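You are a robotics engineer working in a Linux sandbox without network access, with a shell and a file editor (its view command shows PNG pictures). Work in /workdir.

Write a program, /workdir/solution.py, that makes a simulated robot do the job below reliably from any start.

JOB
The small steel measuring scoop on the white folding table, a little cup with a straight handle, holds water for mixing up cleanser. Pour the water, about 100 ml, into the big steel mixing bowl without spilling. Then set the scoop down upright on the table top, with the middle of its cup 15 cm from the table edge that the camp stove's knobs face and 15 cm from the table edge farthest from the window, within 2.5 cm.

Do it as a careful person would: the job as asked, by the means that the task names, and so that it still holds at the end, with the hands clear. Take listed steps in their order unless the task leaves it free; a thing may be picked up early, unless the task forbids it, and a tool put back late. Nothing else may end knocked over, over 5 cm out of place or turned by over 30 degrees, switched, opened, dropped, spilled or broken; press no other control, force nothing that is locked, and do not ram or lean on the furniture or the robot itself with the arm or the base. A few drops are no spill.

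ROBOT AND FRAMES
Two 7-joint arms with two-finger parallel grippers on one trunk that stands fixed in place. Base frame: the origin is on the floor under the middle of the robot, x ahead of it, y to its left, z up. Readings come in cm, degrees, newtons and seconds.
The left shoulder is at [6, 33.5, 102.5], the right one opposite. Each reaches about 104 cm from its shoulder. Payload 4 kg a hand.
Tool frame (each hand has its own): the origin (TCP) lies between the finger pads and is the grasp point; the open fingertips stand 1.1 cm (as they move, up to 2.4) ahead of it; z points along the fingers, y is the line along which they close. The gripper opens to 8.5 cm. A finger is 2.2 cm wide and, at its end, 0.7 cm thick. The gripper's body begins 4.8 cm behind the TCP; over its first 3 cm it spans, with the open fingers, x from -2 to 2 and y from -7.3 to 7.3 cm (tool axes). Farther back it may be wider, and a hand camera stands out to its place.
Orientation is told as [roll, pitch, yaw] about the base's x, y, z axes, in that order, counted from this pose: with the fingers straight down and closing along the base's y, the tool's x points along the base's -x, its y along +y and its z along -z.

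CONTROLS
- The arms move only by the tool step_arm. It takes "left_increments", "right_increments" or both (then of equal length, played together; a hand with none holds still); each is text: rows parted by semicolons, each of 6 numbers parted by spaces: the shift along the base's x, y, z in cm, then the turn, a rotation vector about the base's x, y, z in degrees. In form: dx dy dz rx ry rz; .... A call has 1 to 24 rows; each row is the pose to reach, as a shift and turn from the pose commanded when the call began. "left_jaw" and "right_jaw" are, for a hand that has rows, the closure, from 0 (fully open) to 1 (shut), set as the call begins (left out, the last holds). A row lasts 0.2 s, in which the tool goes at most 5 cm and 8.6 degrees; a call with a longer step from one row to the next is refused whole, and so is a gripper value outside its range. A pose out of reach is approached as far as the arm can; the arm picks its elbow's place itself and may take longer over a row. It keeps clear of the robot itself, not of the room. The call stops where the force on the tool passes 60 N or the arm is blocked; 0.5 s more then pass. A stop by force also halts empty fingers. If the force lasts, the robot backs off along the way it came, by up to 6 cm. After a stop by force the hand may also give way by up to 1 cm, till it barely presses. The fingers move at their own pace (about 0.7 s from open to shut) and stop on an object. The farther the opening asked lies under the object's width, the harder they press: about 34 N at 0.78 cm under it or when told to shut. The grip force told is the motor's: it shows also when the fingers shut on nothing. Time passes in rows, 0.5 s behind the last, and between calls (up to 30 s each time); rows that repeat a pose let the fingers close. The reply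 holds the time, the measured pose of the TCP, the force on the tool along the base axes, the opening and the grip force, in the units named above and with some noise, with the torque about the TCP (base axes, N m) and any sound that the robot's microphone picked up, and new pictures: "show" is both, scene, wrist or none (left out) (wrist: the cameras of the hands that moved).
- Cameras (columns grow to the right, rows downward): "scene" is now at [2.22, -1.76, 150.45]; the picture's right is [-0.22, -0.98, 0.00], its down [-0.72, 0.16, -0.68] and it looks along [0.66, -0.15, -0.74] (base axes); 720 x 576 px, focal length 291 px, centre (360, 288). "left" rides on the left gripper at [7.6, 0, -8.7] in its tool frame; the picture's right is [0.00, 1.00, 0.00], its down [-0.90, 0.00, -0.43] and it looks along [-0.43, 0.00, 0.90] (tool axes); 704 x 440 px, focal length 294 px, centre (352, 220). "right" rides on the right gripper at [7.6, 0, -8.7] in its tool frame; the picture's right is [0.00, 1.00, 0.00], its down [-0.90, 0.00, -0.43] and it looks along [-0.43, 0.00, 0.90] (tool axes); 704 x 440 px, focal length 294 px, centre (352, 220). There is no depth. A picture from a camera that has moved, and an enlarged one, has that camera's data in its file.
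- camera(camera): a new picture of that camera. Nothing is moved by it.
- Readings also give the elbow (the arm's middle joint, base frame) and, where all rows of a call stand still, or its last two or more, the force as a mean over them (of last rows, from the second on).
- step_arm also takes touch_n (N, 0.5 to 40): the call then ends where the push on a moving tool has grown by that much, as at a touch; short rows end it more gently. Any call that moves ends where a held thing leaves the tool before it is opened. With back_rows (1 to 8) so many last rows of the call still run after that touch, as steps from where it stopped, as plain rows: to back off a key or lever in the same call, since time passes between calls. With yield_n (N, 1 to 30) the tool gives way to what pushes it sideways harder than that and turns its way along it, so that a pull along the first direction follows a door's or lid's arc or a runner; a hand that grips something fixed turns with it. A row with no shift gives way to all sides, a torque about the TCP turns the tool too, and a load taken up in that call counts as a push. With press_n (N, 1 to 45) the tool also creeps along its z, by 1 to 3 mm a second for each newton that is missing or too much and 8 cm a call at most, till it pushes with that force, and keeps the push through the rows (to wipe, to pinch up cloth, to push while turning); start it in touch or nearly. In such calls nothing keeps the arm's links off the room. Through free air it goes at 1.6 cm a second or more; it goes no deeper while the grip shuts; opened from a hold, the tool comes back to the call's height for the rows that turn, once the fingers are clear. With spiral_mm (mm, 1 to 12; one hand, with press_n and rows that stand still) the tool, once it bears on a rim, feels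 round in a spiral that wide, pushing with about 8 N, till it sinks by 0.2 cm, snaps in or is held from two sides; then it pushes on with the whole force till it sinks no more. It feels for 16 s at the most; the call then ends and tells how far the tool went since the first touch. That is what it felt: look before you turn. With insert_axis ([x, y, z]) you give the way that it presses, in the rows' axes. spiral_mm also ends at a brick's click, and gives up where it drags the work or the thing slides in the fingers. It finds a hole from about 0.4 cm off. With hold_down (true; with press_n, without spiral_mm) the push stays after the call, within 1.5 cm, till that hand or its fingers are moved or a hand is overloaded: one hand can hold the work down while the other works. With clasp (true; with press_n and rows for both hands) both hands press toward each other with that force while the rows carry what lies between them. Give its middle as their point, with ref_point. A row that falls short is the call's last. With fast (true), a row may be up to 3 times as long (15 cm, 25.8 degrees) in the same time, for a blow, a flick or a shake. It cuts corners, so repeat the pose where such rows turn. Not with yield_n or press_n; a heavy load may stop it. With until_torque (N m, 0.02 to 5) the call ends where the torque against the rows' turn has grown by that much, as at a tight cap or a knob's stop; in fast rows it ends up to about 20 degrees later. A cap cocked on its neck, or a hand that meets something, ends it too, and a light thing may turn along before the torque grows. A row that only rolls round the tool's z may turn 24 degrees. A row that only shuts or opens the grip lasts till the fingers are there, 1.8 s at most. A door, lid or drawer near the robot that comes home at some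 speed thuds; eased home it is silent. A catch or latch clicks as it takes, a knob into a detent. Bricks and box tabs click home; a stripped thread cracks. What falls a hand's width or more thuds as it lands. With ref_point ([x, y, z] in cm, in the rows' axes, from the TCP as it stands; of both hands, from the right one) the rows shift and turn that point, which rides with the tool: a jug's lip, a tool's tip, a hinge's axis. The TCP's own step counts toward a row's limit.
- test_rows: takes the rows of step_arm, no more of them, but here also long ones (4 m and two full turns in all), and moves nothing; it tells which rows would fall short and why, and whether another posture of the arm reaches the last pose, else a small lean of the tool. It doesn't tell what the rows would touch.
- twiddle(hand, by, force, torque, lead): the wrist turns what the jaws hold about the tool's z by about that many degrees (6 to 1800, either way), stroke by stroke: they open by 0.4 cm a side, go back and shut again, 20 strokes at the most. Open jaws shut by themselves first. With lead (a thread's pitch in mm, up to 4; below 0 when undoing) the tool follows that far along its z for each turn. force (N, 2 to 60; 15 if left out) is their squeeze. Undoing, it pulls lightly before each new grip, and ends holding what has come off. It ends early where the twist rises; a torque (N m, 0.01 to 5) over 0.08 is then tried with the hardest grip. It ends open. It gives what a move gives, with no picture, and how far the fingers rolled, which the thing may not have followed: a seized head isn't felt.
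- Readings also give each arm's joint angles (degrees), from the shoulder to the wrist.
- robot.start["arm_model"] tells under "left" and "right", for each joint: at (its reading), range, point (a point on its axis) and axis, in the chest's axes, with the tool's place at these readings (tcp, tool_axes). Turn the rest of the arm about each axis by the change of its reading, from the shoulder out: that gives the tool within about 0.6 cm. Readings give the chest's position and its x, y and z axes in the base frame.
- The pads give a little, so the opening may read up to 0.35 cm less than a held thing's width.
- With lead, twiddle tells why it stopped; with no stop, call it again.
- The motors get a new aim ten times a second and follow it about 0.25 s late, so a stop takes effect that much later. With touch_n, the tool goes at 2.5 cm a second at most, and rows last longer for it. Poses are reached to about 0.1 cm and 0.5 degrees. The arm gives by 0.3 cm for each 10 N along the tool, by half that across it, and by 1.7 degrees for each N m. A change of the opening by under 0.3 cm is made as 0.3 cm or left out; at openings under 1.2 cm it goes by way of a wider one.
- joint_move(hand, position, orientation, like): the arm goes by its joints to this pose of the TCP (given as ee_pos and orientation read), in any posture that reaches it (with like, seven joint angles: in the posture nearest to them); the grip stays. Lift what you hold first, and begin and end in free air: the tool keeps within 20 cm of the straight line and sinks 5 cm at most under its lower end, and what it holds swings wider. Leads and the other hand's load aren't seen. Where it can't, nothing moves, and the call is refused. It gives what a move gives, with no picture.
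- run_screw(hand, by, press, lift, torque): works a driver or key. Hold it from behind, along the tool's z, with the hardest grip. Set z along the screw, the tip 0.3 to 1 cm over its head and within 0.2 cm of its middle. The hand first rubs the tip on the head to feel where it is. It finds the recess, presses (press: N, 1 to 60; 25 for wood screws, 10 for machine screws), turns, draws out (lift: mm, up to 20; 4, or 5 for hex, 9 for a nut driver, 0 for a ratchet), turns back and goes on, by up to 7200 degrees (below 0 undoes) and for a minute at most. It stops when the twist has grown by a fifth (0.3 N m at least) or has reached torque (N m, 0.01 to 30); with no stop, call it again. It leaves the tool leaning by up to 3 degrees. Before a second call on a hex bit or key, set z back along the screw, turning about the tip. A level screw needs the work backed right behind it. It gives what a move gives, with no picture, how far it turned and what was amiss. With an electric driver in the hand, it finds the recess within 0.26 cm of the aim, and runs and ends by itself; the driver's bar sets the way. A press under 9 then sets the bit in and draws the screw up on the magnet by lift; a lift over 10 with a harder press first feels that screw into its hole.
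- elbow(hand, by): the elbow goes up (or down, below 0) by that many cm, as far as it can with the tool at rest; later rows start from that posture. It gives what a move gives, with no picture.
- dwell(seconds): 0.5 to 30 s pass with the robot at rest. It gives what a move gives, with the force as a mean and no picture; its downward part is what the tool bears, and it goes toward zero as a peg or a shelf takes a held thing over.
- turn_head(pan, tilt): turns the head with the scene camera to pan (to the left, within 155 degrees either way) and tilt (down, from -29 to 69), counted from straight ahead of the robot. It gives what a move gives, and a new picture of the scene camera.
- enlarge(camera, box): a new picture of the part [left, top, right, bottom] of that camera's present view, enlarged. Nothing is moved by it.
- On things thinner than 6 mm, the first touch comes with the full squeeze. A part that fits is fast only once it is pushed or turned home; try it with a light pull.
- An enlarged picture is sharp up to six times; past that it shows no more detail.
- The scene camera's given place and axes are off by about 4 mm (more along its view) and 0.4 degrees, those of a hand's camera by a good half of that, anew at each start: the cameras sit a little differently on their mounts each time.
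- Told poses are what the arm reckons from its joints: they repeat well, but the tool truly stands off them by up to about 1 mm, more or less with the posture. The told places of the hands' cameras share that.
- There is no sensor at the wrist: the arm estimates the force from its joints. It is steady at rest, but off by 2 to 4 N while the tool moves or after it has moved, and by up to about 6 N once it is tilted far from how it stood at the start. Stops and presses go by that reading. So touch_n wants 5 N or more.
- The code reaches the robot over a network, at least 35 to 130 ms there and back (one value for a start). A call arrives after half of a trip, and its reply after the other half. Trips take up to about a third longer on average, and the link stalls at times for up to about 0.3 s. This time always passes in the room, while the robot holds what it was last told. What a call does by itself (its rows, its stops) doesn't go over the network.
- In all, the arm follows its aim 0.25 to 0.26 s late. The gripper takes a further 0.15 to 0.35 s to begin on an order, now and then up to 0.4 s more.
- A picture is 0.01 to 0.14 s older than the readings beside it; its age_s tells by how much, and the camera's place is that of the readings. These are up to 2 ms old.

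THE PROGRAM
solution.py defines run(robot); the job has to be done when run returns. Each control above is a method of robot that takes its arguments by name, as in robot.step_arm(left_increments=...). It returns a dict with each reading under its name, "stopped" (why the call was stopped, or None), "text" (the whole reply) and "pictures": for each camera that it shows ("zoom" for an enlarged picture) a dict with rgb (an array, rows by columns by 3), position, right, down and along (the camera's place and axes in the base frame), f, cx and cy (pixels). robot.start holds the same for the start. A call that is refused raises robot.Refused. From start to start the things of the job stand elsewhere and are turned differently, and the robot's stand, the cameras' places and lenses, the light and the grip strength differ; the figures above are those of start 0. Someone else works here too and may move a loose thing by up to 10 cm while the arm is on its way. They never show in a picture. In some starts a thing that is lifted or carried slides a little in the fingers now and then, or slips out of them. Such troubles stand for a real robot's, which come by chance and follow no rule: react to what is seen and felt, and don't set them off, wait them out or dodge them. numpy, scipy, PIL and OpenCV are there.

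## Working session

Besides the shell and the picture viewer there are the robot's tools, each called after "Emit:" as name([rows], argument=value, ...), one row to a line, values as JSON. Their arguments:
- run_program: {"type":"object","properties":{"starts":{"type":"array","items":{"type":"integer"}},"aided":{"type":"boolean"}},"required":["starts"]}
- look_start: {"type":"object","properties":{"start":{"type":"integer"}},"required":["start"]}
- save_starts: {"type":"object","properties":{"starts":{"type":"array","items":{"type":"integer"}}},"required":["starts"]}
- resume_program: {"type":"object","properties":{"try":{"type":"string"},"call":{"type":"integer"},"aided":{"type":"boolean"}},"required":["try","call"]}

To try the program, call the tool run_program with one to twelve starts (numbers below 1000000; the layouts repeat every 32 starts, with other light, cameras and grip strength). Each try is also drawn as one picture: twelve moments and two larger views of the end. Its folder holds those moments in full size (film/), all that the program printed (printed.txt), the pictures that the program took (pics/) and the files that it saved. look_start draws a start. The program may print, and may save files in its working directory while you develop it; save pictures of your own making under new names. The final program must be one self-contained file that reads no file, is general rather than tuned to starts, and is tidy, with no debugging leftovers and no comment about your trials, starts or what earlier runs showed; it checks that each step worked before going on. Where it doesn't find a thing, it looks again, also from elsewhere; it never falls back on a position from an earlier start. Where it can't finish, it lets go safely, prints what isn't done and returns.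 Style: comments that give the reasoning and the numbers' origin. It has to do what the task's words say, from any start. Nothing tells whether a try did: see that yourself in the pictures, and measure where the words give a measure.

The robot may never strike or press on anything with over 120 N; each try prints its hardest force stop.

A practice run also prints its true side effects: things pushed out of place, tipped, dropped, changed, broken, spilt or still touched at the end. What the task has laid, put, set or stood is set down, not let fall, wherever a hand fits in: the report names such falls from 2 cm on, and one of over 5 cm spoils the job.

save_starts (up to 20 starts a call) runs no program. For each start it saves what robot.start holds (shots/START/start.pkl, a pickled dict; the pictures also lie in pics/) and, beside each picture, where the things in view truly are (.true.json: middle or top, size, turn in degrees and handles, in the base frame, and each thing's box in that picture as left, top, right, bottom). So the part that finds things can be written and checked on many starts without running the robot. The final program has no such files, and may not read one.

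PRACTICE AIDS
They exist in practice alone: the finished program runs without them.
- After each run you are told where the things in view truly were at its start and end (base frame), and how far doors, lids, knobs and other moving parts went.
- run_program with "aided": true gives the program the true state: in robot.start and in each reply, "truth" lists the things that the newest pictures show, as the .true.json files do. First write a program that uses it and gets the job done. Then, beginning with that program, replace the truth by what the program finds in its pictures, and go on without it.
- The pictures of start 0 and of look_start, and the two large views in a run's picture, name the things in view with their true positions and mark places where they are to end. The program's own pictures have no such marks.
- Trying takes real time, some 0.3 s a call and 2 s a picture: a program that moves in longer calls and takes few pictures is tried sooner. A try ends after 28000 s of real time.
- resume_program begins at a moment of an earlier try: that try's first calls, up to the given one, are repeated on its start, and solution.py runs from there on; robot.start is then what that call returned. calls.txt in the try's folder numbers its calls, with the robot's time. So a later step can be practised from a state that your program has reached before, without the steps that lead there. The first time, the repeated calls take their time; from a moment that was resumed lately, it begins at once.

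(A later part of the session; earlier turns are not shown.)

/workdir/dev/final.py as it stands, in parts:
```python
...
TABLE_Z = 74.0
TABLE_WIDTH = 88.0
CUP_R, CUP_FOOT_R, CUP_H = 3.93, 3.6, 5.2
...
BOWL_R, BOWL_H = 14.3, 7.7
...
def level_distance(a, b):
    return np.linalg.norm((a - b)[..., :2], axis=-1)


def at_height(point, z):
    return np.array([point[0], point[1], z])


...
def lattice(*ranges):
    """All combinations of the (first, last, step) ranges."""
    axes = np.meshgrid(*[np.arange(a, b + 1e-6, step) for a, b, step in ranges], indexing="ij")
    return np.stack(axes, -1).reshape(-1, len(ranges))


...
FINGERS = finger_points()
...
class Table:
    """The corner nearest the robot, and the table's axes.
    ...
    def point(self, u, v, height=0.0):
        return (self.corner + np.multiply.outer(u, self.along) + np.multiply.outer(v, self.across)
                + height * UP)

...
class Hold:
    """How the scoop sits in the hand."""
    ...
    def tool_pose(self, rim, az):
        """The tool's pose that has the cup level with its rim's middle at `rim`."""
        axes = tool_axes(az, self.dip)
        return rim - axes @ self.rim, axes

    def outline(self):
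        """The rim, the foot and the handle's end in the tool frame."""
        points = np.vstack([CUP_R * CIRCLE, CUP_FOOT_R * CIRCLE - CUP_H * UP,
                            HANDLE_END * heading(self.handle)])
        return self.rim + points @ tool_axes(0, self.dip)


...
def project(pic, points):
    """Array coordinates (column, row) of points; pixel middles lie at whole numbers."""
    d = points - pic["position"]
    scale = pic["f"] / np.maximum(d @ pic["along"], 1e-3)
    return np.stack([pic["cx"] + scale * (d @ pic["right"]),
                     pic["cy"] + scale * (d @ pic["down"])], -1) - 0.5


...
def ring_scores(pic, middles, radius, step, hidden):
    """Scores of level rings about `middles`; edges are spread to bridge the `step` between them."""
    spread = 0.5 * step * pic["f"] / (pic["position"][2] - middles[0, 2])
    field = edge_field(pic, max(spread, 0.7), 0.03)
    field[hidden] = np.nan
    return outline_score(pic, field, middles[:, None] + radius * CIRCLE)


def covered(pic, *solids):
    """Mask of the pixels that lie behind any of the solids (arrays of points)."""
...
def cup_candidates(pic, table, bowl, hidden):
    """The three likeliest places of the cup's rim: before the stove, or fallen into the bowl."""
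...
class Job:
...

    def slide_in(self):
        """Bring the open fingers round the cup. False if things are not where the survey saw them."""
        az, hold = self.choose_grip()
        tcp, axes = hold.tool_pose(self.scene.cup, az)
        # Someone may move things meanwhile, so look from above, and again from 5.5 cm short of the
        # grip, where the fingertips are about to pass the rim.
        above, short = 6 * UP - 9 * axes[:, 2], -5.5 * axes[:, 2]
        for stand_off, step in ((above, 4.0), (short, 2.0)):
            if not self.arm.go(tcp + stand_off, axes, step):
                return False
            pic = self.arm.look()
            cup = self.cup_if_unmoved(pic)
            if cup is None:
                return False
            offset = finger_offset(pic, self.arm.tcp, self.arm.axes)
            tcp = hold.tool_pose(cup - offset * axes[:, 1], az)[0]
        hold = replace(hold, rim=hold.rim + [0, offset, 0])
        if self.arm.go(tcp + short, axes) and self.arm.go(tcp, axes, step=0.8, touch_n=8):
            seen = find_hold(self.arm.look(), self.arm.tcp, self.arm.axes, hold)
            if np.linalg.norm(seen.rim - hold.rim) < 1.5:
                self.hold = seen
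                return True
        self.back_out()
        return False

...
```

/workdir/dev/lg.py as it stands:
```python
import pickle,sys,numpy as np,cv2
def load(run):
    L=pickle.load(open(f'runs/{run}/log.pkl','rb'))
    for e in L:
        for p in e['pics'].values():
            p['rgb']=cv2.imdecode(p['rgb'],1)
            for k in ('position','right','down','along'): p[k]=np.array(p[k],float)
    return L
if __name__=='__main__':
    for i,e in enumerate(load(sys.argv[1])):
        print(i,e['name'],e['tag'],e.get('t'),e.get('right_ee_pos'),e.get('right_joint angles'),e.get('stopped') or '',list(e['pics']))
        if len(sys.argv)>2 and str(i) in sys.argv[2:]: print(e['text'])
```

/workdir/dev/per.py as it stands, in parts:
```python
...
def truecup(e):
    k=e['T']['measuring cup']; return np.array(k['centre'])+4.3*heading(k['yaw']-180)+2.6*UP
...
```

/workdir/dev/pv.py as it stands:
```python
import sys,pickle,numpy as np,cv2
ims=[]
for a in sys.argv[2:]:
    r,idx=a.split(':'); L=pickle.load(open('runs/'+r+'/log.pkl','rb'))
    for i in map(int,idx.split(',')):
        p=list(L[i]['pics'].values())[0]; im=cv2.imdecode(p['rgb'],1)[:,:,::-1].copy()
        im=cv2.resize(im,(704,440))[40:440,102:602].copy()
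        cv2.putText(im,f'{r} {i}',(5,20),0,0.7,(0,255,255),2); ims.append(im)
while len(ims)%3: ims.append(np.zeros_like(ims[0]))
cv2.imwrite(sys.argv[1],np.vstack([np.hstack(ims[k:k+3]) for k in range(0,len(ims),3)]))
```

Emit:
run_program(starts=[20,21,22,23,24,25,26,27,28,29,30,31])

```text
start 20: the program ran to its end; ended at 97 s after 50 calls; force stops 0; side effects: none; picture: runs/031_start20/film.png
truly, at the start (base frame, cm): measuring cup middle [35.4, 6.3, 76.6], turned 135.0 degrees; steel mixing bowl middle [74.7, -18.4, 77.9], turned -35.0 degrees; berry skin middle [45.6, -2.3, 74.2], turned -5.0 degrees; glass pot lid middle [72.3, 30.9, 103.9], turned -97.0 degrees; stock pot middle [72.4, 30.7, 92.0], turned -45.0 degrees; left burner knob middle [64.8, 15.4, 78.8], turned to 0.0 degrees (shut 0.0, open 160.0); left wind shield middle [62.5, 47.4, 90.1], turned to 0.0 degrees (shut 90.0, open 0.0)
truly, at the end (base frame, cm): measuring cup middle [45.5, 14.6, 76.6], turned 97.0 degrees; steel mixing bowl middle [74.7, -18.4, 77.9], turned -35.0 degrees; berry skin middle [45.6, -2.3, 74.2], turned -5.0 degrees; berry skin middle [43.0, -3.4, 74.0], turned -4.0 degrees; left wind shield middle [62.5, 47.4, 90.1], turned to 0.0 degrees (shut 90.0, open 0.0); igniter button middle [71.4, 9.2, 79.2], slid to -0.0 (shut 0.0, open 0.6); left burner knob middle [64.8, 15.4, 78.8], turned to 0.0 degrees (shut 0.0, open 160.0)
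truly, parts that move: left burner knob turns from 0 (shut) to 160 (open) degrees: 0 at the start, 0 to 0 on the way, 0 at the end; left wind shield turns from 90 (shut) to 0 (open) degrees: 0 at the start, 0 to 0 on the way, 0 at the end; igniter button slides from 0 (shut) to 6 (open) mm: -0 at the start, -0 to -0 on the way, -0 at the end; right burner knob turns from 0 (shut) to 160 (open) degrees: 0 at the start, 0 to 0 on the way, 0 at the end; right wind shield turns from 90 (shut) to 0 (open) degrees: 0 at the start, 0 to 0 on the way, 0 at the end
The scoop stands 15.2 cm from the knobs' edge and 15.2 cm from the edge farthest from the window.
The water is in the bowl.

start 21: the program ran to its end; ended at 99 s after 50 calls; force stops 0; side effects: none; picture: runs/031_start21/film.png
truly, at the start (base frame, cm): measuring cup middle [56.1, -13.2, 76.6], turned 135.0 degrees; steel mixing bowl middle [79.1, -27.9, 77.9], turned -45.0 degrees; glass pot lid middle [75.9, 27.4, 103.9], turned -97.0 degrees; left burner knob middle [68.3, 11.9, 78.8], turned to 0.0 degrees (shut 0.0, open 160.0); berry skin middle [49.1, -5.8, 74.2], turned -5.0 degrees; stock pot middle [75.9, 27.2, 92.0], turned -45.0 degrees; igniter button middle [74.9, 5.7, 79.2], slid to -0.0 (shut 0.0, open 0.6); left wind shield middle [66.0, 43.8, 90.1], turned to 0.0 degrees (shut 90.0, open 0.0)
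truly, at the end (base frame, cm): measuring cup middle [44.8, 5.8, 76.6], turned -161.0 degrees; steel mixing bowl middle [79.1, -27.9, 77.9], turned -45.0 degrees; berry skin middle [49.1, -5.8, 74.2], turned -5.0 degrees; berry skin middle [46.6, -7.0, 74.0], turned -4.0 degrees; igniter button middle [74.9, 5.7, 79.2], slid to -0.0 (shut 0.0, open 0.6); left burner knob middle [68.3, 11.9, 78.8], turned to 0.0 degrees (shut 0.0, open 160.0)
truly, parts that move: left burner knob turns from 0 (shut) to 160 (open) degrees: 0 at the start, 0 to 0 on the way, 0 at the end; igniter button slides from 0 (shut) to 6 (open) mm: -0 at the start, -0 to -0 on the way, -0 at the end; left wind shield turns from 90 (shut) to 0 (open) degrees: 0 at the start, 0 to 0 on the way, 0 at the end; right burner knob turns from 0 (shut) to 160 (open) degrees: 0 at the start, 0 to 0 on the way, 0 at the end; right wind shield turns from 90 (shut) to 0 (open) degrees: 0 at the start, 0 to 0 on the way, 0 at the end
The scoop stands 15.0 cm from the knobs' edge and 14.7 cm from the edge farthest from the window.
The water is in the bowl.

start 22: the program ran to its end; ended at 94 s after 50 calls; force stops 0; side effects: none; picture: runs/031_start22/film.png
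truly, at the start (base frame, cm): measuring cup middle [60.9, 25.3, 76.6], turned 135.0 degrees; steel mixing bowl middle [79.1, -13.8, 77.9], turned -45.0 degrees; berry skin middle [49.1, 8.3, 74.2], turned -5.0 degrees; glass pot lid middle [75.9, 41.5, 103.9], turned -97.0 degrees
truly, at the end (base frame, cm): measuring cup middle [47.6, 25.0, 76.6], turned 111.0 degrees; steel mixing bowl middle [79.1, -13.8, 77.9], turned -45.0 degrees; berry skin middle [49.1, 8.3, 74.2], turned -5.0 degrees; igniter button middle [74.9, 19.8, 79.2], slid to -0.0 (shut 0.0, open 0.6); left burner knob middle [68.3, 26.0, 78.8], turned to 0.0 degrees (shut 0.0, open 160.0)
truly, parts that move: igniter button slides from 0 (shut) to 6 (open) mm: -0 at the start, -0 to -0 on the way, -0 at the end; right burner knob turns from 0 (shut) to 160 (open) degrees: 0 at the start, 0 to 0 on the way, 0 at the end; left burner knob turns from 0 (shut) to 160 (open) degrees: 0 at the start, 0 to 0 on the way, 0 at the end; left wind shield turns from 90 (shut) to 0 (open) degrees: 0 at the start, 0 to 0 on the way, 0 at the end; right wind shield turns from 90 (shut) to 0 (open) degrees: 0 at the start, 0 to 0 on the way, 0 at the end; stove lid turns from 0 (shut) to 90 (open) degrees: 90 at the start, 90 to 90 on the way, 90 at the end
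The scoop stands 15.0 cm from the knobs' edge and 14.9 cm from the edge farthest from the window.
The water is in the bowl.

start 23: the program ran to its end; ended at 91 s after 49 calls; force stops 0; side effects: none; picture: runs/031_start23/film.png
truly, at the start (base frame, cm): measuring cup middle [50.1, 21.2, 76.6], turned 135.0 degrees; steel mixing bowl middle [71.9, -18.2, 77.9], turned 61.0 degrees; glass pot lid middle [72.3, 30.9, 103.9], turned -97.0 degrees; stock pot middle [72.4, 30.7, 92.0], turned -45.0 degrees; left wind shield middle [62.5, 47.3, 90.1], turned to 0.0 degrees (shut 90.0, open 0.0); left burner knob middle [64.8, 15.4, 78.8], turned to 0.0 degrees (shut 0.0, open 160.0); berry skin middle [45.6, -2.3, 74.2], turned -5.0 degrees; igniter button middle [71.4, 9.2, 79.2], slid to -0.0 (shut 0.0, open 0.6); stove grate middle [79.4, 23.8, 81.4], turned -45.0 degrees; camp stove middle [79.8, 23.2, 78.6], turned -45.0 degrees; right burner knob middle [77.6, 2.6, 78.8], turned to 0.0 degrees (shut 0.0, open 160.0)
truly, at the end (base frame, cm): measuring cup middle [45.2, 14.5, 76.6], turned 98.0 degrees; steel mixing bowl middle [71.9, -18.2, 77.9], turned 61.0 degrees; berry skin middle [45.6, -2.3, 74.2], turned -5.0 degrees; berry skin middle [43.0, -3.5, 74.0], turned -4.0 degrees; left wind shield middle [62.5, 47.3, 90.1], turned to 0.0 degrees (shut 90.0, open 0.0); igniter button middle [71.4, 9.2, 79.2], slid to -0.0 (shut 0.0, open 0.6); left burner knob middle [64.8, 15.4, 78.8], turned to 0.0 degrees (shut 0.0, open 160.0)
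truly, parts that move: left wind shield turns from 90 (shut) to 0 (open) degrees: 0 at the start, 0 to 0 on the way, 0 at the end; left burner knob turns from 0 (shut) to 160 (open) degrees: 0 at the start, 0 to 0 on the way, 0 at the end; igniter button slides from 0 (shut) to 6 (open) mm: -0 at the start, -0 to -0 on the way, -0 at the end; right burner knob turns from 0 (shut) to 160 (open) degrees: 0 at the start, 0 to 0 on the way, 0 at the end; stove lid turns from 0 (shut) to 90 (open) degrees: 90 at the start, 90 to 90 on the way, 90 at the end; right wind shield turns from 90 (shut) to 0 (open) degrees: 0 at the start, 0 to 0 on the way, 0 at the end
The scoop stands 15.0 cm from the knobs' edge and 15.1 cm from the edge farthest from the window.
The water is in the bowl.

start 24: the program ran to its end; ended at 96 s after 49 calls; force stops 0; side effects: none; picture: runs/031_start24/film.png
truly, at the start (base frame, cm): measuring cup middle [56.0, 15.8, 76.6], turned 135.0 degrees; steel mixing bowl middle [73.0, -12.3, 77.9], turned 61.0 degrees; glass pot lid middle [72.3, 38.0, 103.9], turned -97.0 degrees; berry skin middle [45.6, 4.8, 74.2], turned -5.0 degrees; left burner knob middle [64.8, 22.5, 78.8], turned to 0.0 degrees (shut 0.0, open 160.0); stock pot middle [72.4, 37.8, 92.0], turned -45.0 degrees; igniter button middle [71.4, 16.3, 79.2], slid to -0.0 (shut 0.0, open 0.6)
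truly, at the end (base frame, cm): measuring cup middle [44.8, 21.8, 76.6], turned 103.0 degrees; steel mixing bowl middle [73.0, -12.3, 77.9], turned 61.0 degrees; berry skin middle [45.6, 4.8, 74.2], turned -5.0 degrees; igniter button middle [71.4, 16.3, 79.2], slid to -0.0 (shut 0.0, open 0.6); left wind shield middle [62.5, 54.4, 90.1], turned to 0.0 degrees (shut 90.0, open 0.0); left burner knob middle [64.8, 22.5, 78.8], turned to 0.0 degrees (shut 0.0, open 160.0)
truly, parts that move: left burner knob turns from 0 (shut) to 160 (open) degrees: 0 at the start, 0 to 0 on the way, 0 at the end; igniter button slides from 0 (shut) to 6 (open) mm: -0 at the start, -0 to -0 on the way, -0 at the end; left wind shield turns from 90 (shut) to 0 (open) degrees: 0 at the start, 0 to 0 on the way, 0 at the end; right burner knob turns from 0 (shut) to 160 (open) degrees: 0 at the start, 0 to 0 on the way, 0 at the end; right wind shield turns from 90 (shut) to 0 (open) degrees: 0 at the start, 0 to 0 on the way, 0 at the end
The scoop stands 15.2 cm from the knobs' edge and 14.9 cm from the edge farthest from the window.
The water is in the bowl.

start 25: the program ran to its end; ended at 96 s after 50 calls; force stops 0; side effects: none; picture: runs/031_start25/film.png
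truly, at the start (base frame, cm): measuring cup middle [48.3, 2.1, 76.6], turned 135.0 degrees; steel mixing bowl middle [79.1, -27.9, 77.9], turned -45.0 degrees; berry skin middle [49.1, -5.8, 74.2], turned -5.0 degrees; glass pot lid middle [75.9, 27.4, 103.9], turned -97.0 degrees; stock pot middle [75.9, 27.2, 92.0], turned -45.0 degrees; left burner knob middle [68.3, 11.9, 78.8], turned to 0.0 degrees (shut 0.0, open 160.0); left wind shield middle [66.0, 43.8, 90.1], turned to 0.0 degrees (shut 90.0, open 0.0); shop towel middle [81.2, -23.4, 74.0], its own corners [[62.8, -22.7, 74.1], [81.9, -41.8, 74.2], [99.6, -24.1, 74.1], [80.5, -5.1, 74.1]], 100% lying open
truly, at the end (base frame, cm): measuring cup middle [48.6, 11.2, 76.6], turned 93.0 degrees; steel mixing bowl middle [79.1, -27.9, 77.9], turned -45.0 degrees; berry skin middle [49.1, -5.8, 74.2], turned -5.0 degrees; igniter button middle [74.9, 5.7, 79.2], slid to -0.0 (shut 0.0, open 0.6); left burner knob middle [68.3, 11.9, 78.8], turned to 0.0 degrees (shut 0.0, open 160.0)
truly, parts that move: left burner knob turns from 0 (shut) to 160 (open) degrees: 0 at the start, 0 to 0 on the way, 0 at the end; left wind shield turns from 90 (shut) to 0 (open) degrees: 0 at the start, 0 to 0 on the way, 0 at the end; igniter button slides from 0 (shut) to 6 (open) mm: -0 at the start, -0 to -0 on the way, -0 at the end; right burner knob turns from 0 (shut) to 160 (open) degrees: 0 at the start, 0 to 0 on the way, 0 at the end; right wind shield turns from 90 (shut) to 0 (open) degrees: 0 at the start, 0 to 0 on the way, 0 at the end
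The scoop stands 14.9 cm from the knobs' edge and 14.8 cm from the edge farthest from the window.
The water is in the bowl.

start 26: the program ran to its end; ended at 92 s after 49 calls; force stops 0; side effects: none; picture: runs/031_start26/film.png
truly, at the start (base frame, cm): measuring cup middle [61.1, 2.2, 76.6], turned 135.0 degrees; steel mixing bowl middle [79.1, -27.9, 77.9], turned -45.0 degrees; berry skin middle [49.1, -5.8, 74.2], turned -5.0 degrees; glass pot lid middle [75.9, 27.4, 103.9], turned -97.0 degrees
truly, at the end (base frame, cm): measuring cup middle [45.2, 6.0, 76.6], turned -162.0 degrees; steel mixing bowl middle [79.1, -27.9, 77.9], turned -45.0 degrees; berry skin middle [49.1, -5.8, 74.2], turned -5.0 degrees; igniter button middle [74.9, 5.7, 79.2], slid to -0.0 (shut 0.0, open 0.6); left burner knob middle [68.3, 11.9, 78.8], turned to 0.0 degrees (shut 0.0, open 160.0)
truly, parts that move: igniter button slides from 0 (shut) to 6 (open) mm: -0 at the start, -0 to -0 on the way, -0 at the end; right burner knob turns from 0 (shut) to 160 (open) degrees: 0 at the start, 0 to 0 on the way, 0 at the end; left burner knob turns from 0 (shut) to 160 (open) degrees: 0 at the start, 0 to 0 on the way, 0 at the end; left wind shield turns from 90 (shut) to 0 (open) degrees: 0 at the start, 0 to 0 on the way, 0 at the end; right wind shield turns from 90 (shut) to 0 (open) degrees: 0 at the start, 0 to 0 on the way, 0 at the end
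The scoop stands 15.3 cm from the knobs' edge and 14.9 cm from the edge farthest from the window.
The water is in the bowl.

start 27: the program ran to its end; ended at 93 s after 49 calls; force stops 0; side effects: none; picture: runs/031_start27/film.png
truly, at the start (base frame, cm): measuring cup middle [59.9, 8.1, 76.6], turned 135.0 degrees; steel mixing bowl middle [73.0, -17.3, 77.9], turned 49.0 degrees; glass pot lid middle [72.3, 30.9, 103.9], turned -97.0 degrees; left burner knob middle [64.8, 15.4, 78.8], turned to 0.0 degrees (shut 0.0, open 160.0); stock pot middle [72.4, 30.7, 92.0], turned -45.0 degrees; berry skin middle [45.6, -2.3, 74.2], turned -5.0 degrees; igniter button middle [71.4, 9.2, 79.2], slid to -0.0 (shut 0.0, open 0.6); left wind shield middle [62.5, 47.3, 90.1], turned to 0.0 degrees (shut 90.0, open 0.0)
truly, at the end (base frame, cm): measuring cup middle [44.5, 14.7, 76.6], turned 99.0 degrees; steel mixing bowl middle [73.0, -17.3, 77.9], turned 49.0 degrees; berry skin middle [45.6, -2.3, 74.2], turned -5.0 degrees; left wind shield middle [62.5, 47.3, 90.1], turned to 0.0 degrees (shut 90.0, open 0.0); igniter button middle [71.4, 9.2, 79.2], slid to -0.0 (shut 0.0, open 0.6); left burner knob middle [64.8, 15.4, 78.8], turned to 0.0 degrees (shut 0.0, open 160.0)
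truly, parts that move: left burner knob turns from 0 (shut) to 160 (open) degrees: 0 at the start, 0 to 0 on the way, 0 at the end; igniter button slides from 0 (shut) to 6 (open) mm: -0 at the start, -0 to -0 on the way, -0 at the end; left wind shield turns from 90 (shut) to 0 (open) degrees: 0 at the start, 0 to 0 on the way, 0 at the end; right burner knob turns from 0 (shut) to 160 (open) degrees: 0 at the start, 0 to 0 on the way, 0 at the end; right wind shield turns from 90 (shut) to 0 (open) degrees: 0 at the start, 0 to 0 on the way, 0 at the end; stove lid turns from 0 (shut) to 90 (open) degrees: 90 at the start, 90 to 90 on the way, 90 at the end
The scoop stands 14.9 cm from the knobs' edge and 14.8 cm from the edge farthest from the window.
The water is in the bowl.

start 28: the program ran to its end; ended at 89 s after 49 calls; force stops 0; side effects: none; picture: runs/031_start28/film.png
truly, at the start (base frame, cm): measuring cup middle [52.5, -0.5, 76.6], turned 135.0 degrees; steel mixing bowl middle [75.2, -19.3, 77.9], turned 38.0 degrees; glass pot lid middle [72.3, 30.9, 103.9], turned -97.0 degrees; left burner knob middle [64.8, 15.4, 78.8], turned to 0.0 degrees (shut 0.0, open 160.0); stock pot middle [72.4, 30.7, 92.0], turned -45.0 degrees; berry skin middle [45.6, -2.3, 74.2], turned -5.0 degrees; igniter button middle [71.4, 9.2, 79.2], slid to -0.0 (shut 0.0, open 0.6)
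truly, at the end (base frame, cm): measuring cup middle [41.5, 8.8, 76.6], turned -157.0 degrees; steel mixing bowl middle [75.2, -19.3, 77.9], turned 38.0 degrees; berry skin middle [45.6, -2.3, 74.2], turned -5.0 degrees; left wind shield middle [62.5, 47.4, 90.1], turned to 0.0 degrees (shut 90.0, open 0.0); igniter button middle [71.4, 9.2, 79.2], slid to -0.0 (shut 0.0, open 0.6); left burner knob middle [64.8, 15.4, 78.8], turned to 0.0 degrees (shut 0.0, open 160.0)
truly, parts that move: left burner knob turns from 0 (shut) to 160 (open) degrees: 0 at the start, 0 to 0 on the way, 0 at the end; igniter button slides from 0 (shut) to 6 (open) mm: -0 at the start, -0 to -0 on the way, -0 at the end; left wind shield turns from 90 (shut) to 0 (open) degrees: 0 at the start, 0 to 0 on the way, 0 at the end; right burner knob turns from 0 (shut) to 160 (open) degrees: 0 at the start, 0 to 0 on the way, 0 at the end; right wind shield turns from 90 (shut) to 0 (open) degrees: 0 at the start, 0 to 0 on the way, 0 at the end
The scoop stands 14.9 cm from the knobs' edge and 15.0 cm from the edge farthest from the window.
The water is in the bowl.

start 29: the program ran to its end; ended at 92 s after 49 calls; force stops 0; side effects: none; picture: runs/031_start29/film.png
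truly, at the start (base frame, cm): measuring cup middle [57.1, 1.7, 76.6], turned 135.0 degrees; steel mixing bowl middle [79.1, -20.8, 77.9], turned -45.0 degrees; berry skin middle [49.1, 1.3, 74.2], turned -5.0 degrees; left burner knob middle [68.3, 19.0, 78.8], turned to 0.0 degrees (shut 0.0, open 160.0); glass pot lid middle [75.9, 34.5, 103.9], turned -97.0 degrees; igniter button middle [74.9, 12.7, 79.2], slid to -0.0 (shut 0.0, open 0.6); stock pot middle [75.9, 34.3, 92.0], turned -45.0 degrees
truly, at the end (base frame, cm): measuring cup middle [45.3, 12.4, 76.6], turned -158.0 degrees; steel mixing bowl middle [79.1, -20.8, 77.9], turned -45.0 degrees; berry skin middle [49.1, 1.3, 74.2], turned -5.0 degrees; igniter button middle [74.9, 12.7, 79.2], slid to -0.0 (shut 0.0, open 0.6); left burner knob middle [68.3, 19.0, 78.8], turned to 0.0 degrees (shut 0.0, open 160.0)
truly, parts that move: left burner knob turns from 0 (shut) to 160 (open) degrees: 0 at the start, 0 to 0 on the way, 0 at the end; igniter button slides from 0 (shut) to 6 (open) mm: -0 at the start, -0 to -0 on the way, -0 at the end; right burner knob turns from 0 (shut) to 160 (open) degrees: 0 at the start, 0 to 0 on the way, 0 at the end; right wind shield turns from 90 (shut) to 0 (open) degrees: 0 at the start, 0 to 0 on the way, 0 at the end; left wind shield turns from 90 (shut) to 0 (open) degrees: 0 at the start, 0 to 0 on the way, 0 at the end
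The scoop stands 15.0 cm from the knobs' edge and 15.0 cm from the edge farthest from the window.
The water is in the bowl.

start 30: the program ran to its end; ended at 99 s after 55 calls; force stops 0; side effects: none; picture: runs/031_start30/film.png
truly, at the start (base frame, cm): measuring cup middle [48.7, 10.7, 76.6], turned 135.0 degrees; steel mixing bowl middle [75.6, -17.3, 77.9], turned -45.0 degrees; glass pot lid middle [72.3, 38.0, 103.9], turned -97.0 degrees; stock pot middle [72.4, 37.8, 92.0], turned -45.0 degrees; left burner knob middle [64.8, 22.5, 78.8], turned to 0.0 degrees (shut 0.0, open 160.0); left wind shield middle [62.5, 54.4, 90.1], turned to 0.0 degrees (shut 90.0, open 0.0); igniter button middle [71.4, 16.3, 79.2], slid to -0.0 (shut 0.0, open 0.6); berry skin middle [45.6, 4.8, 74.2], turned -5.0 degrees; stove grate middle [79.4, 30.9, 81.4], turned -45.0 degrees; camp stove middle [79.7, 30.3, 78.6], turned -45.0 degrees
truly, at the end (base frame, cm): measuring cup middle [45.0, 21.5, 76.6], turned 101.0 degrees; steel mixing bowl middle [75.6, -17.3, 77.9], turned -45.0 degrees; berry skin middle [45.6, 4.8, 74.2], turned -5.0 degrees; left wind shield middle [62.5, 54.4, 90.1], turned to 0.0 degrees (shut 90.0, open 0.0); igniter button middle [71.4, 16.3, 79.2], slid to -0.0 (shut 0.0, open 0.6); left burner knob middle [64.8, 22.5, 78.8], turned to 0.0 degrees (shut 0.0, open 160.0)
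truly, parts that move: left burner knob turns from 0 (shut) to 160 (open) degrees: 0 at the start, 0 to 0 on the way, 0 at the end; left wind shield turns from 90 (shut) to 0 (open) degrees: 0 at the start, 0 to 0 on the way, 0 at the end; igniter button slides from 0 (shut) to 6 (open) mm: -0 at the start, -0 to -0 on the way, -0 at the end; right burner knob turns from 0 (shut) to 160 (open) degrees: 0 at the start, 0 to 0 on the way, 0 at the end; right wind shield turns from 90 (shut) to 0 (open) degrees: 0 at the start, 0 to 0 on the way, 0 at the end
The scoop stands 15.0 cm from the knobs' edge and 15.3 cm from the edge farthest from the window.
The water is in the bowl.

start 31: the program ran to its end; ended at 96 s after 49 calls; force stops 0; side effects: none; picture: runs/031_start31/film.png
truly, at the start (base frame, cm): measuring cup middle [54.4, 26.8, 76.6], turned 135.0 degrees; steel mixing bowl middle [79.1, -20.9, 77.9], turned -45.0 degrees; glass pot lid middle [75.9, 34.4, 103.9], turned -97.0 degrees; berry skin middle [49.1, 1.3, 74.2], turned -5.0 degrees; left burner knob middle [68.3, 18.9, 78.8], turned to 0.0 degrees (shut 0.0, open 160.0); stock pot middle [75.9, 34.3, 92.0], turned -45.0 degrees
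truly, at the end (base frame, cm): measuring cup middle [48.4, 17.8, 76.6], turned 101.0 degrees; steel mixing bowl middle [79.1, -20.9, 77.9], turned -45.0 degrees; berry skin middle [49.1, 1.3, 74.2], turned -5.0 degrees; igniter button middle [74.9, 12.7, 79.2], slid to -0.0 (shut 0.0, open 0.6); left burner knob middle [68.3, 18.9, 78.8], turned to 0.0 degrees (shut 0.0, open 160.0)
truly, parts that move: left burner knob turns from 0 (shut) to 160 (open) degrees: 0 at the start, 0 to 0 on the way, 0 at the end; igniter button slides from 0 (shut) to 6 (open) mm: -0 at the start, -0 to -0 on the way, -0 at the end; right burner knob turns from 0 (shut) to 160 (open) degrees: 0 at the start, 0 to 0 on the way, 0 at the end; left wind shield turns from 90 (shut) to 0 (open) degrees: 0 at the start, 0 to 0 on the way, 0 at the end; stove lid turns from 0 (shut) to 90 (open) degrees: 90 at the start, 90 to 90 on the way, 90 at the end; right wind shield turns from 90 (shut) to 0 (open) degrees: 0 at the start, 0 to 0 on the way, 0 at the end
The scoop stands 14.8 cm from the knobs' edge and 15.2 cm from the edge farthest from the window.
The water is in the bowl.
```

```bash
cd /workdir; python3 - <<'EOF'
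import numpy as np, cv2
E={20:(45.5,14.6,97,64.8,15.4),21:(44.8,5.8,-161,68.3,11.9),22:(47.6,25.0,111,68.3,26.0),23:(45.2,14.5,98,64.8,15.4),24:(44.8,21.8,103,64.8,22.5),25:(48.6,11.2,93,68.3,11.9),26:(45.2,6.0,-162,68.3,11.9),27:(44.5,14.7,99,64.8,15.4),28:(41.5,8.8,-157,64.8,15.4),29:(45.3,12.4,-158,68.3,19.0),30:(45.0,21.5,101,64.8,22.5),31:(48.4,17.8,101,68.3,18.9)}
ims=[]
for n,(x,y,a,kx,ky) in E.items():
    c=np.array([x,y])-4.3*np.array([np.cos(np.radians(a)),np.sin(np.radians(a))]); g=np.array([49.5+kx-68.3,14.2+ky-19])
    print(n,'cup middle off the goal by %.1f cm'%np.linalg.norm(c-g))
    im=cv2.imread(f'runs/031_start{n}/film.png')[600:900,760:1280].copy(); cv2.putText(im,str(n),(5,290),0,0.9,(0,255,255),2); ims.append(im)
cv2.imwrite('/tmp/ends.png',np.vstack([np.hstack(ims[k:k+3]) for k in range(0,12,3)]))
EOF
ls runs/031_start22 runs/031_start22/pics; cat runs/031_start30/calls.txt | cut -c1-110 | sed -n 1,60p
```

```text
20 cup middle off the goal by 0.3 cm
21 cup middle off the goal by 0.6 cm
22 cup middle off the goal by 0.4 cm
23 cup middle off the goal by 0.4 cm
24 cup middle off the goal by 0.2 cm
25 cup middle off the goal by 0.7 cm
26 cup middle off the goal by 0.3 cm
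27 cup middle off the goal by 0.8 cm
28 cup middle off the goal by 0.6 cm
29 cup middle off the goal by 0.3 cm
30 cup middle off the goal by 0.5 cm
31 cup middle off the goal by 0.6 cm
runs/031_start22:
calls.txt
film
film.png
pics
printed.txt
solution.py

runs/031_start22/pics:
000_left.json
000_left.png
000_right.json
000_right.png
000_scene.json
000_scene.png
003_scene.json
003_scene.png
006_right.json
006_right.png
008_right.json
008_right.png
009_zoom.json
009_zoom.png
013_right.json
013_right.png
015_right.json
015_right.png
019_right.json
019_right.png
021_right.json
021_right.png
023_right.json
023_right.png
026_right.json
026_right.png
030_right.json
030_right.png
040_right.json
040_right.png
046_right.json
046_right.png
049_right.json
049_right.png
051_right.json
051_right.png
053_right.json
053_right.png
061_right.json
061_right.png
062_zoom.json
062_zoom.png
063_zoom.json
063_zoom.png
1 3.2 s step_arm
2 4.3 s turn_head
3 11.7 s joint_move
4 11.8 s camera
5 12.8 s joint_move
6 12.8 s camera
7 13.3 s enlarge
8 13.7 s test_rows
9 16.2 s step_arm
10 16.3 s camera
11 18.9 s step_arm
12 18.9 s camera
13 20.1 s step_arm
14 23.4 s step_arm
15 23.5 s camera
16 25.7 s step_arm
17 25.7 s camera
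18 27.5 s step_arm
19 27.6 s camera
20 32.3 s step_arm
21 32.3 s camera
22 38.1 s step_arm
23 38.1 s camera
24 40.7 s step_arm
25 40.8 s camera
26 43.5 s step_arm
27 43.6 s camera
28 47.8 s step_arm
29 47.8 s camera
30 48.3 s test_rows
31 49.9 s step_arm
32 55.2 s step_arm
33 60.6 s step_arm
34 64.7 s step_arm
35 66.8 s dwell
36 66.8 s camera
37 68.1 s step_arm
38 73.5 s step_arm
39 76.2 s step_arm
40 77.8 s step_arm
41 77.8 s camera
42 82.9 s step_arm
43 83.0 s camera
44 85.1 s step_arm
45 85.1 s camera
46 86.6 s step_arm
47 86.6 s camera
48 89.7 s step_arm
49 91.1 s step_arm
50 93.8 s step_arm
51 95.9 s step_arm
52 98.1 s joint_move
53 98.2 s camera
54 98.6 s enlarge
55 98.8 s enlarge
```

View /tmp/ends.png

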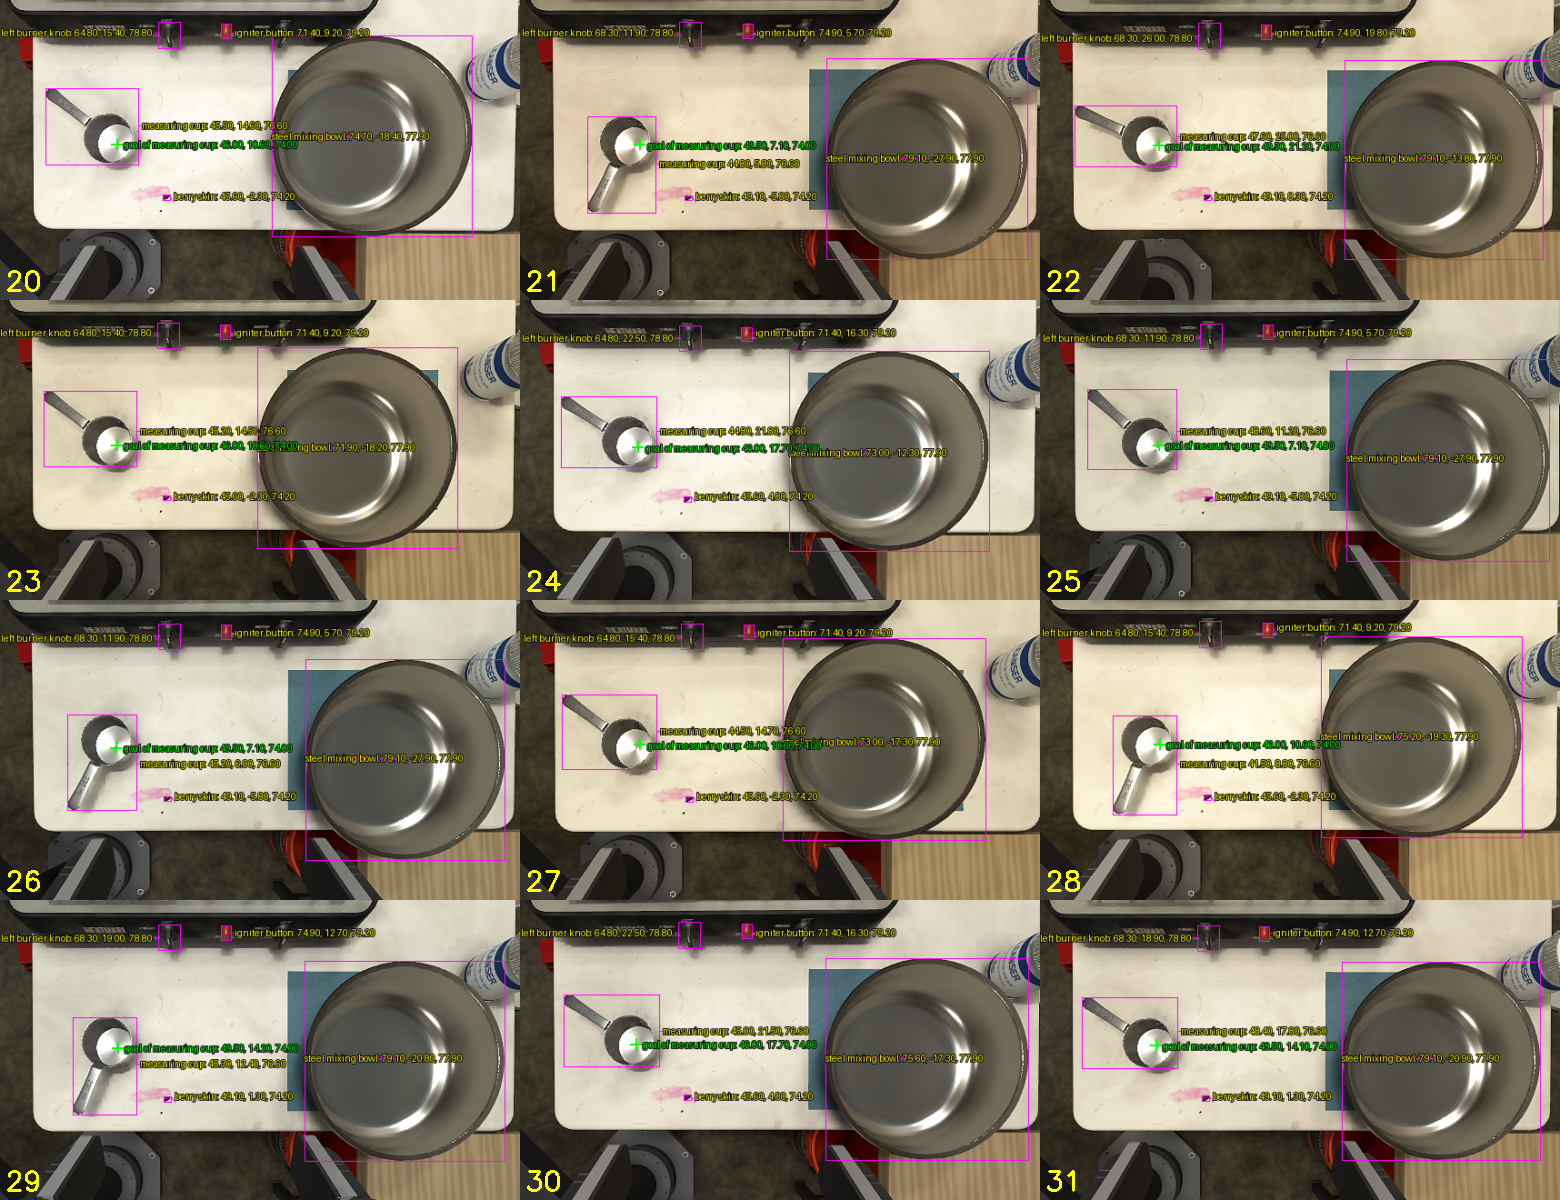

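```bash
cd /workdir; ls runs/031_start30/pics | grep png | tr '\n' ' '; cat > dev/bw.py <<'EOF'
import sys,glob,pickle,numpy as np; sys.path.insert(0,'dev')
from final import *
from lg import load
from per import tool_pose
for r in sorted(glob.glob('runs/028*')+glob.glob('runs/029*')+glob.glob('runs/030*')):
    L=load(r[5:]); last=None; out=[]
    for i,e in enumerate(L):
        if e.get('right_ee_pos'): last=e
        if e['name']=='camera' and 'go_over_bowl' in e['tag']:
            pic=e['pics']['right']; T=Table(**e['state']['table']); p,R=tool_pose(last); H=Hold(**e['state']['hold'])
            hid=covered(pic,p+np.vstack([FINGERS,H.outline()[:-1]])@R.T)
            places = lattice((5, TABLE_WIDTH - 5, 0.5), (0, T.stove - BOWL_R + 4, 0.5)); M=T.point(*places.T,BOWL_H)
            s=ring_scores(pic,M,BOWL_R,0.5,hid); d=level_distance(M,np.array(e['T']['steel mixing bowl']['centre']))
            out.append(f"[{i} z{p[2]:.0f} true {s[d<1.5].max():.2f} other {s[d>2.5].max():.2f} err {d[s.argmax()]:.1f}]")
    print(r[5:],*out)
EOF
python3 dev/bw.py
```

```text
000_left.png 000_right.png 000_scene.png 002_scene.png 005_right.png 007_right.png 008_zoom.png 011_right.png 014_right.png 017_right.png 020_right.png 022_right.png 025_right.png 028_right.png 030_right.png 033_right.png 035_right.png 046_right.png 052_right.png 055_right.png 057_right.png 059_right.png 067_right.png 068_zoom.png 069_zoom.png 028_start65 [24 z86 true 0.72 other 0.45 err 0.7]
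028_start66 [23 z86 true 0.67 other 0.40 err 0.6]
028_start67 [25 z86 true 0.65 other 0.41 err 0.4]
028_start68 [23 z86 true 0.77 other 0.43 err 0.8]
028_start69 [23 z87 true 0.75 other 0.39 err 0.4]
028_start70 [23 z86 true 0.77 other 0.55 err 0.3]
028_start71 [23 z86 true 0.63 other 0.50 err 0.9]
028_start72 [34 z86 true 0.72 other 0.47 err 0.5]
028_start73 [23 z87 true 0.84 other 0.54 err 1.2]
028_start74 [23 z86 true 0.71 other 0.47 err 0.2]
028_start81 [24 z86 true 0.59 other 0.42 err 0.1] [26 z96 true 0.69 other 0.51 err 0.8] [28 z87 true 0.61 other 0.49 err 0.1]
028_start82 [48 z87 true 0.73 other 0.37 err 0.2]
029_start104 [45 z87 true 0.79 other 0.50 err 0.7]
029_start75 [23 z86 true 0.72 other 0.45 err 0.4]
029_start76 [23 z86 true 0.60 other 0.44 err 0.6]
029_start77 [23 z86 true 0.81 other 0.50 err 0.6]
029_start78 [23 z86 true 0.74 other 0.51 err 0.8]
029_start79 [23 z87 true 0.84 other 0.50 err 0.3]
029_start80 [23 z87 true 0.86 other 0.50 err 0.4]
029_start83 [48 z86 true 0.62 other 0.39 err 0.2]
029_start96 [23 z86 true 0.71 other 0.45 err 0.2]
029_start97 [24 z86 true 0.69 other 0.44 err 0.5]
029_start98 [23 z86 true 0.74 other 0.42 err 0.2]
029_start99 [24 z86 true 0.66 other 0.42 err 0.5]
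030_start100 [209 z86 true 0.86 other 0.50 err 0.5]
030_start101 [60 z87 true 0.73 other 0.42 err 0.5]
030_start102 [142 z87 true 0.83 other 0.46 err 0.3]
030_start103 [86 z86 true 0.67 other 0.39 err 0.4]
030_start105 [86 z86 true 0.64 other 0.47 err 0.5]
030_start106 [57 z86 true 0.76 other 0.48 err 0.7]
030_start107 [81 z87 true 0.84 other 0.45 err 0.5]
030_start108 [89 z86 true 0.67 other 0.43 err 0.3]
```

```bash
cd /workdir; cat > dev/mg.py <<'EOF'
import sys,glob,pickle,numpy as np; sys.path.insert(0,'dev')
import final as F
from final import *
from lg import load
from per import tool_pose,truecup
from multiprocessing import Pool
def one(r):
    L=load(r[5:]); last=None; out=[]
    for i,e in enumerate(L):
        if e.get('right_ee_pos'): last=e
        if e['name'] not in('camera','enlarge') or not e['state'].get('table'): continue
        tag=e['tag'].split('/')[-1]
        if tag not in('survey','slide_in'): continue
        pic=list(e['pics'].values())[0]; T=Table(**{'igniter':34.,**e['state']['table']}); p,R=tool_pose(last)
        hid=covered(pic,*[p+FINGERS[FINGERS[:,1]*s>0]@R.T for s in(1,-1)])
        c=truecup(e); c=at_height(c,TABLE_Z+CUP_H)
        if e['name']=='camera' and tag=='survey':
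            places = lattice((5, TABLE_WIDTH - 5, 0.5), (0, T.stove - BOWL_R + 4, 0.5)); M=T.point(*places.T,BOWL_H)
            s=ring_scores(pic,M,BOWL_R,0.5,hid); d=level_distance(M,np.array(e['T']['steel mixing bowl']['centre']))
            out.append(('bowl',s[d<1.5].max(),r[5:],i))
            k=[level_distance(n,c)<3.5 for n in cup_candidates(pic,T,M[s.argmax()],hid)]
            out.append(('rank',-(k.index(True) if True in k else 9),r[5:],i))
        else:
            if tag=='slide_in' and p[2]<79: continue
            w=project(pic,c)
            if e['name']=='enlarge' and np.linalg.norm(w-[352,220])>150: continue
            M=c+lattice((-1,1,0.1),(-1,1,0.1),(0,0,1)); s=ring_scores(pic,M,CUP_R,0.1,hid)
            out.append(('cup_'+tag+('' if tag=='survey' else '_hi' if p[2]>86 else '_lo'),s.max(),r[5:],i))
    return out
if __name__=='__main__':
    with Pool(2) as p: O=sum(p.map(one,sorted(sum([glob.glob('runs/'+x+'*') for x in sys.argv[1:]],[]))),[])
    for k in sorted({o[0] for o in O}):
        v=sorted([o[1:] for o in O if o[0]==k]); print(k,len(v),np.round(np.percentile([x[0] for x in v],[0,5,25,50]),2),[(round(float(x[0]),2),)+x[1:] for x in v[:5]])
EOF
python3 dev/mg.py 019 021 028 029 030
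```

```text
bowl 162 [0.71 0.78 0.83 0.86] [(0.71, '021_start50', 46), (0.73, '029_start76', 47), (0.74, '028_start81', 52), (0.74, '028_start71', 47), (0.75, '019_start35', 47)]
cup_slide_in_hi 86 [0.79 0.83 0.86 0.91] [(0.79, '028_start73', 10), (0.8, '021_start47', 32), (0.82, '021_start49', 10), (0.82, '019_start38', 10), (0.83, '019_start38', 55)]
cup_slide_in_lo 86 [0.6  0.77 0.87 0.91] [(0.6, '021_start43', 42), (0.67, '019_start39', 12), (0.7, '029_start80', 12), (0.76, '021_start43', 78), (0.76, '019_start13', 12)]
cup_survey 159 [0.67 0.82 0.86 0.87] [(0.67, '021_start43', 73), (0.69, '021_start43', 37), (0.69, '021_start50', 47), (0.8, '021_start49', 7), (0.8, '021_start50', 43)]
rank 162 [-1. -1. -1.  0.] [(-1.0, '019_start32', 47), (-1.0, '019_start34', 46), (-1.0, '019_start35', 47), (-1.0, '019_start36', 47), (-1.0, '019_start38', 28)]
```

```bash
cd /workdir; python3 dev/pv.py /tmp/a.png 019_start39:12 029_start80:12 021_start43:42 028_start81:24 029_start76:23 029_start83:48
```

```text
(no output)
```

View /tmp/a.png

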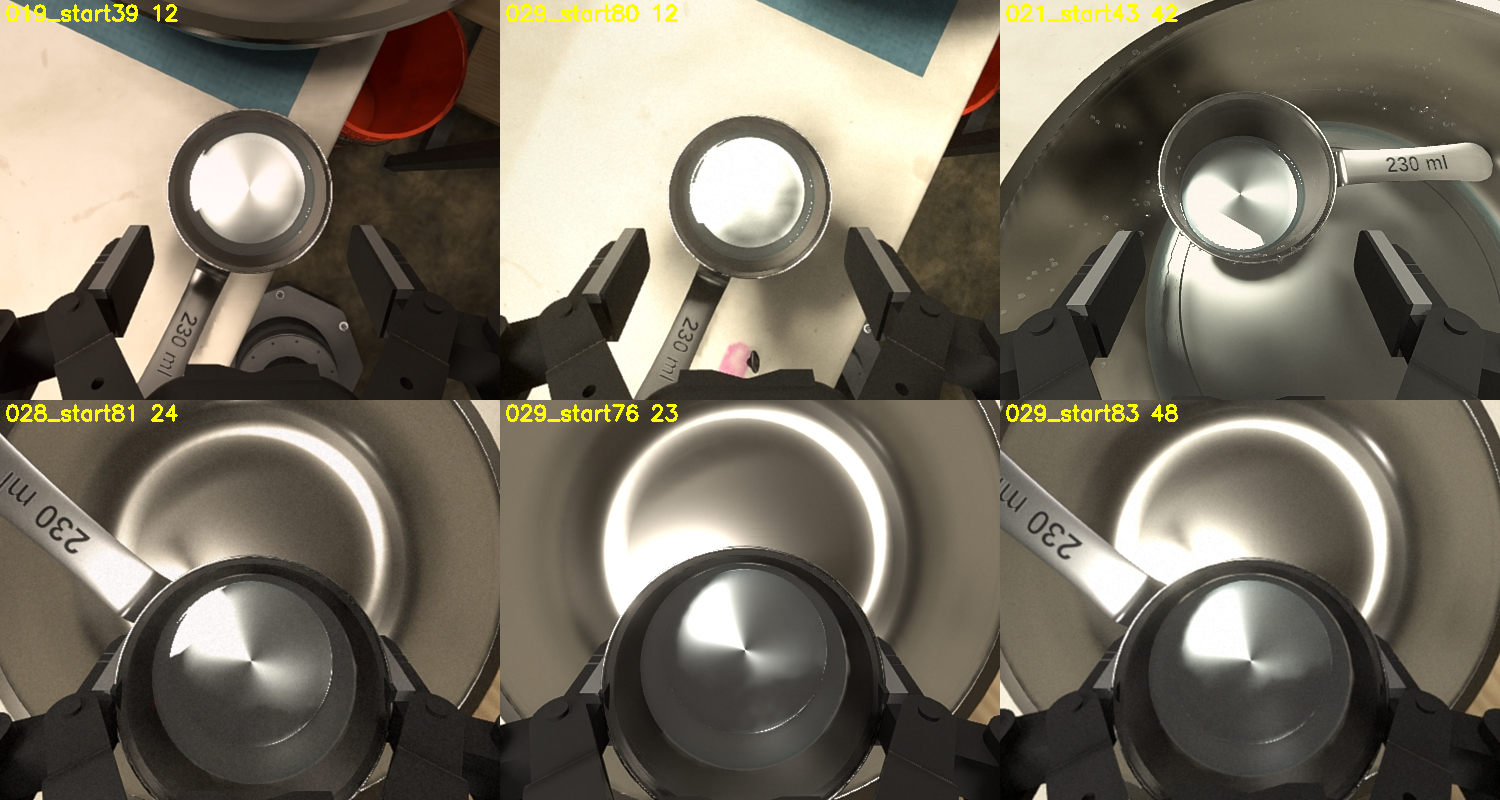

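```bash
cd /workdir; cat > dev/mg2.py <<'EOF'
import sys,glob,pickle,numpy as np; sys.path.insert(0,'dev')
from final import *
from lg import load
from per import tool_pose,truecup
from multiprocessing import Pool
STEPS=(0.1,0.15,0.2,0.3)
def one(r):
    L=load(r[5:]); last=None; out=[]
    for i,e in enumerate(L):
        if e.get('right_ee_pos'): last=e
        if e['name'] not in('camera','enlarge') or not e['state'].get('table'): continue
        tag=e['tag'].split('/')[-1]
        if tag not in('survey','slide_in') or (tag=='survey' and e['name']=='camera'): continue
        pic=list(e['pics'].values())[0]; p,R=tool_pose(last)
        hid=covered(pic,*[p+FINGERS[FINGERS[:,1]*s>0]@R.T for s in(1,-1)])
        c=truecup(e); c=at_height(c,TABLE_Z+CUP_H)
        if tag=='slide_in' and p[2]<79: continue
        if e['name']=='enlarge' and np.linalg.norm(project(pic,c)-[352,220])>150: continue
        M=c+lattice((-4,4,0.1),(-4,4,0.1),(0,0,1)); d=level_distance(M,c); row=[]
        for st in STEPS:
            s=ring_scores(pic,M,CUP_R,st,hid); row.append((s[d<1].max(),s[d>1.3].max()))
        out.append((tag+('' if tag=='survey' else '_hi' if p[2]>86 else '_lo'),row))
    return out
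if __name__=='__main__':
    with Pool(2) as p: O=sum(p.map(one,sorted(sum([glob.glob('runs/'+x+'*') for x in sys.argv[1:]],[]))),[])
    for k in sorted({o[0] for o in O}):
        A=np.array([o[1] for o in O if o[0]==k])
        for j,st in enumerate(STEPS): print(k,len(A),st,'true',np.round(np.percentile(A[:,j,0],[0,2,5,50]),2),'off-place',np.round(np.percentile(A[:,j,1],[50,95,100]),2),'min margin',round((A[:,j,0]-A[:,j,1]).min(),2))
EOF
python3 dev/mg2.py 019 021 028 029 030
```

```text
slide_in_hi 86 0.1 true [0.79 0.81 0.83 0.91] off-place [0.38 0.45 0.46] min margin 0.39
slide_in_hi 86 0.15 true [0.81 0.84 0.85 0.91] off-place [0.4  0.47 0.49] min margin 0.38
slide_in_hi 86 0.2 true [0.82 0.85 0.85 0.91] off-place [0.42 0.49 0.52] min margin 0.36
slide_in_hi 86 0.3 true [0.83 0.84 0.85 0.9 ] off-place [0.46 0.54 0.57] min margin 0.31
slide_in_lo 86 0.1 true [0.6  0.69 0.77 0.91] off-place [0.34 0.41 0.43] min margin 0.23
slide_in_lo 86 0.15 true [0.63 0.76 0.84 0.92] off-place [0.36 0.44 0.46] min margin 0.24
slide_in_lo 86 0.2 true [0.67 0.78 0.85 0.92] off-place [0.39 0.47 0.5 ] min margin 0.26
slide_in_lo 86 0.3 true [0.73 0.79 0.85 0.9 ] off-place [0.43 0.52 0.54] min margin 0.31
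survey 159 0.1 true [0.58 0.8  0.82 0.87] off-place [0.43 0.58 0.61] min margin 0.01
survey 159 0.15 true [0.63 0.8  0.82 0.87] off-place [0.45 0.61 0.64] min margin 0.04
survey 159 0.2 true [0.66 0.8  0.82 0.87] off-place [0.46 0.63 0.66] min margin 0.03
survey 159 0.3 true [0.68 0.79 0.81 0.86] off-place [0.5  0.66 0.68] min margin 0.02
```

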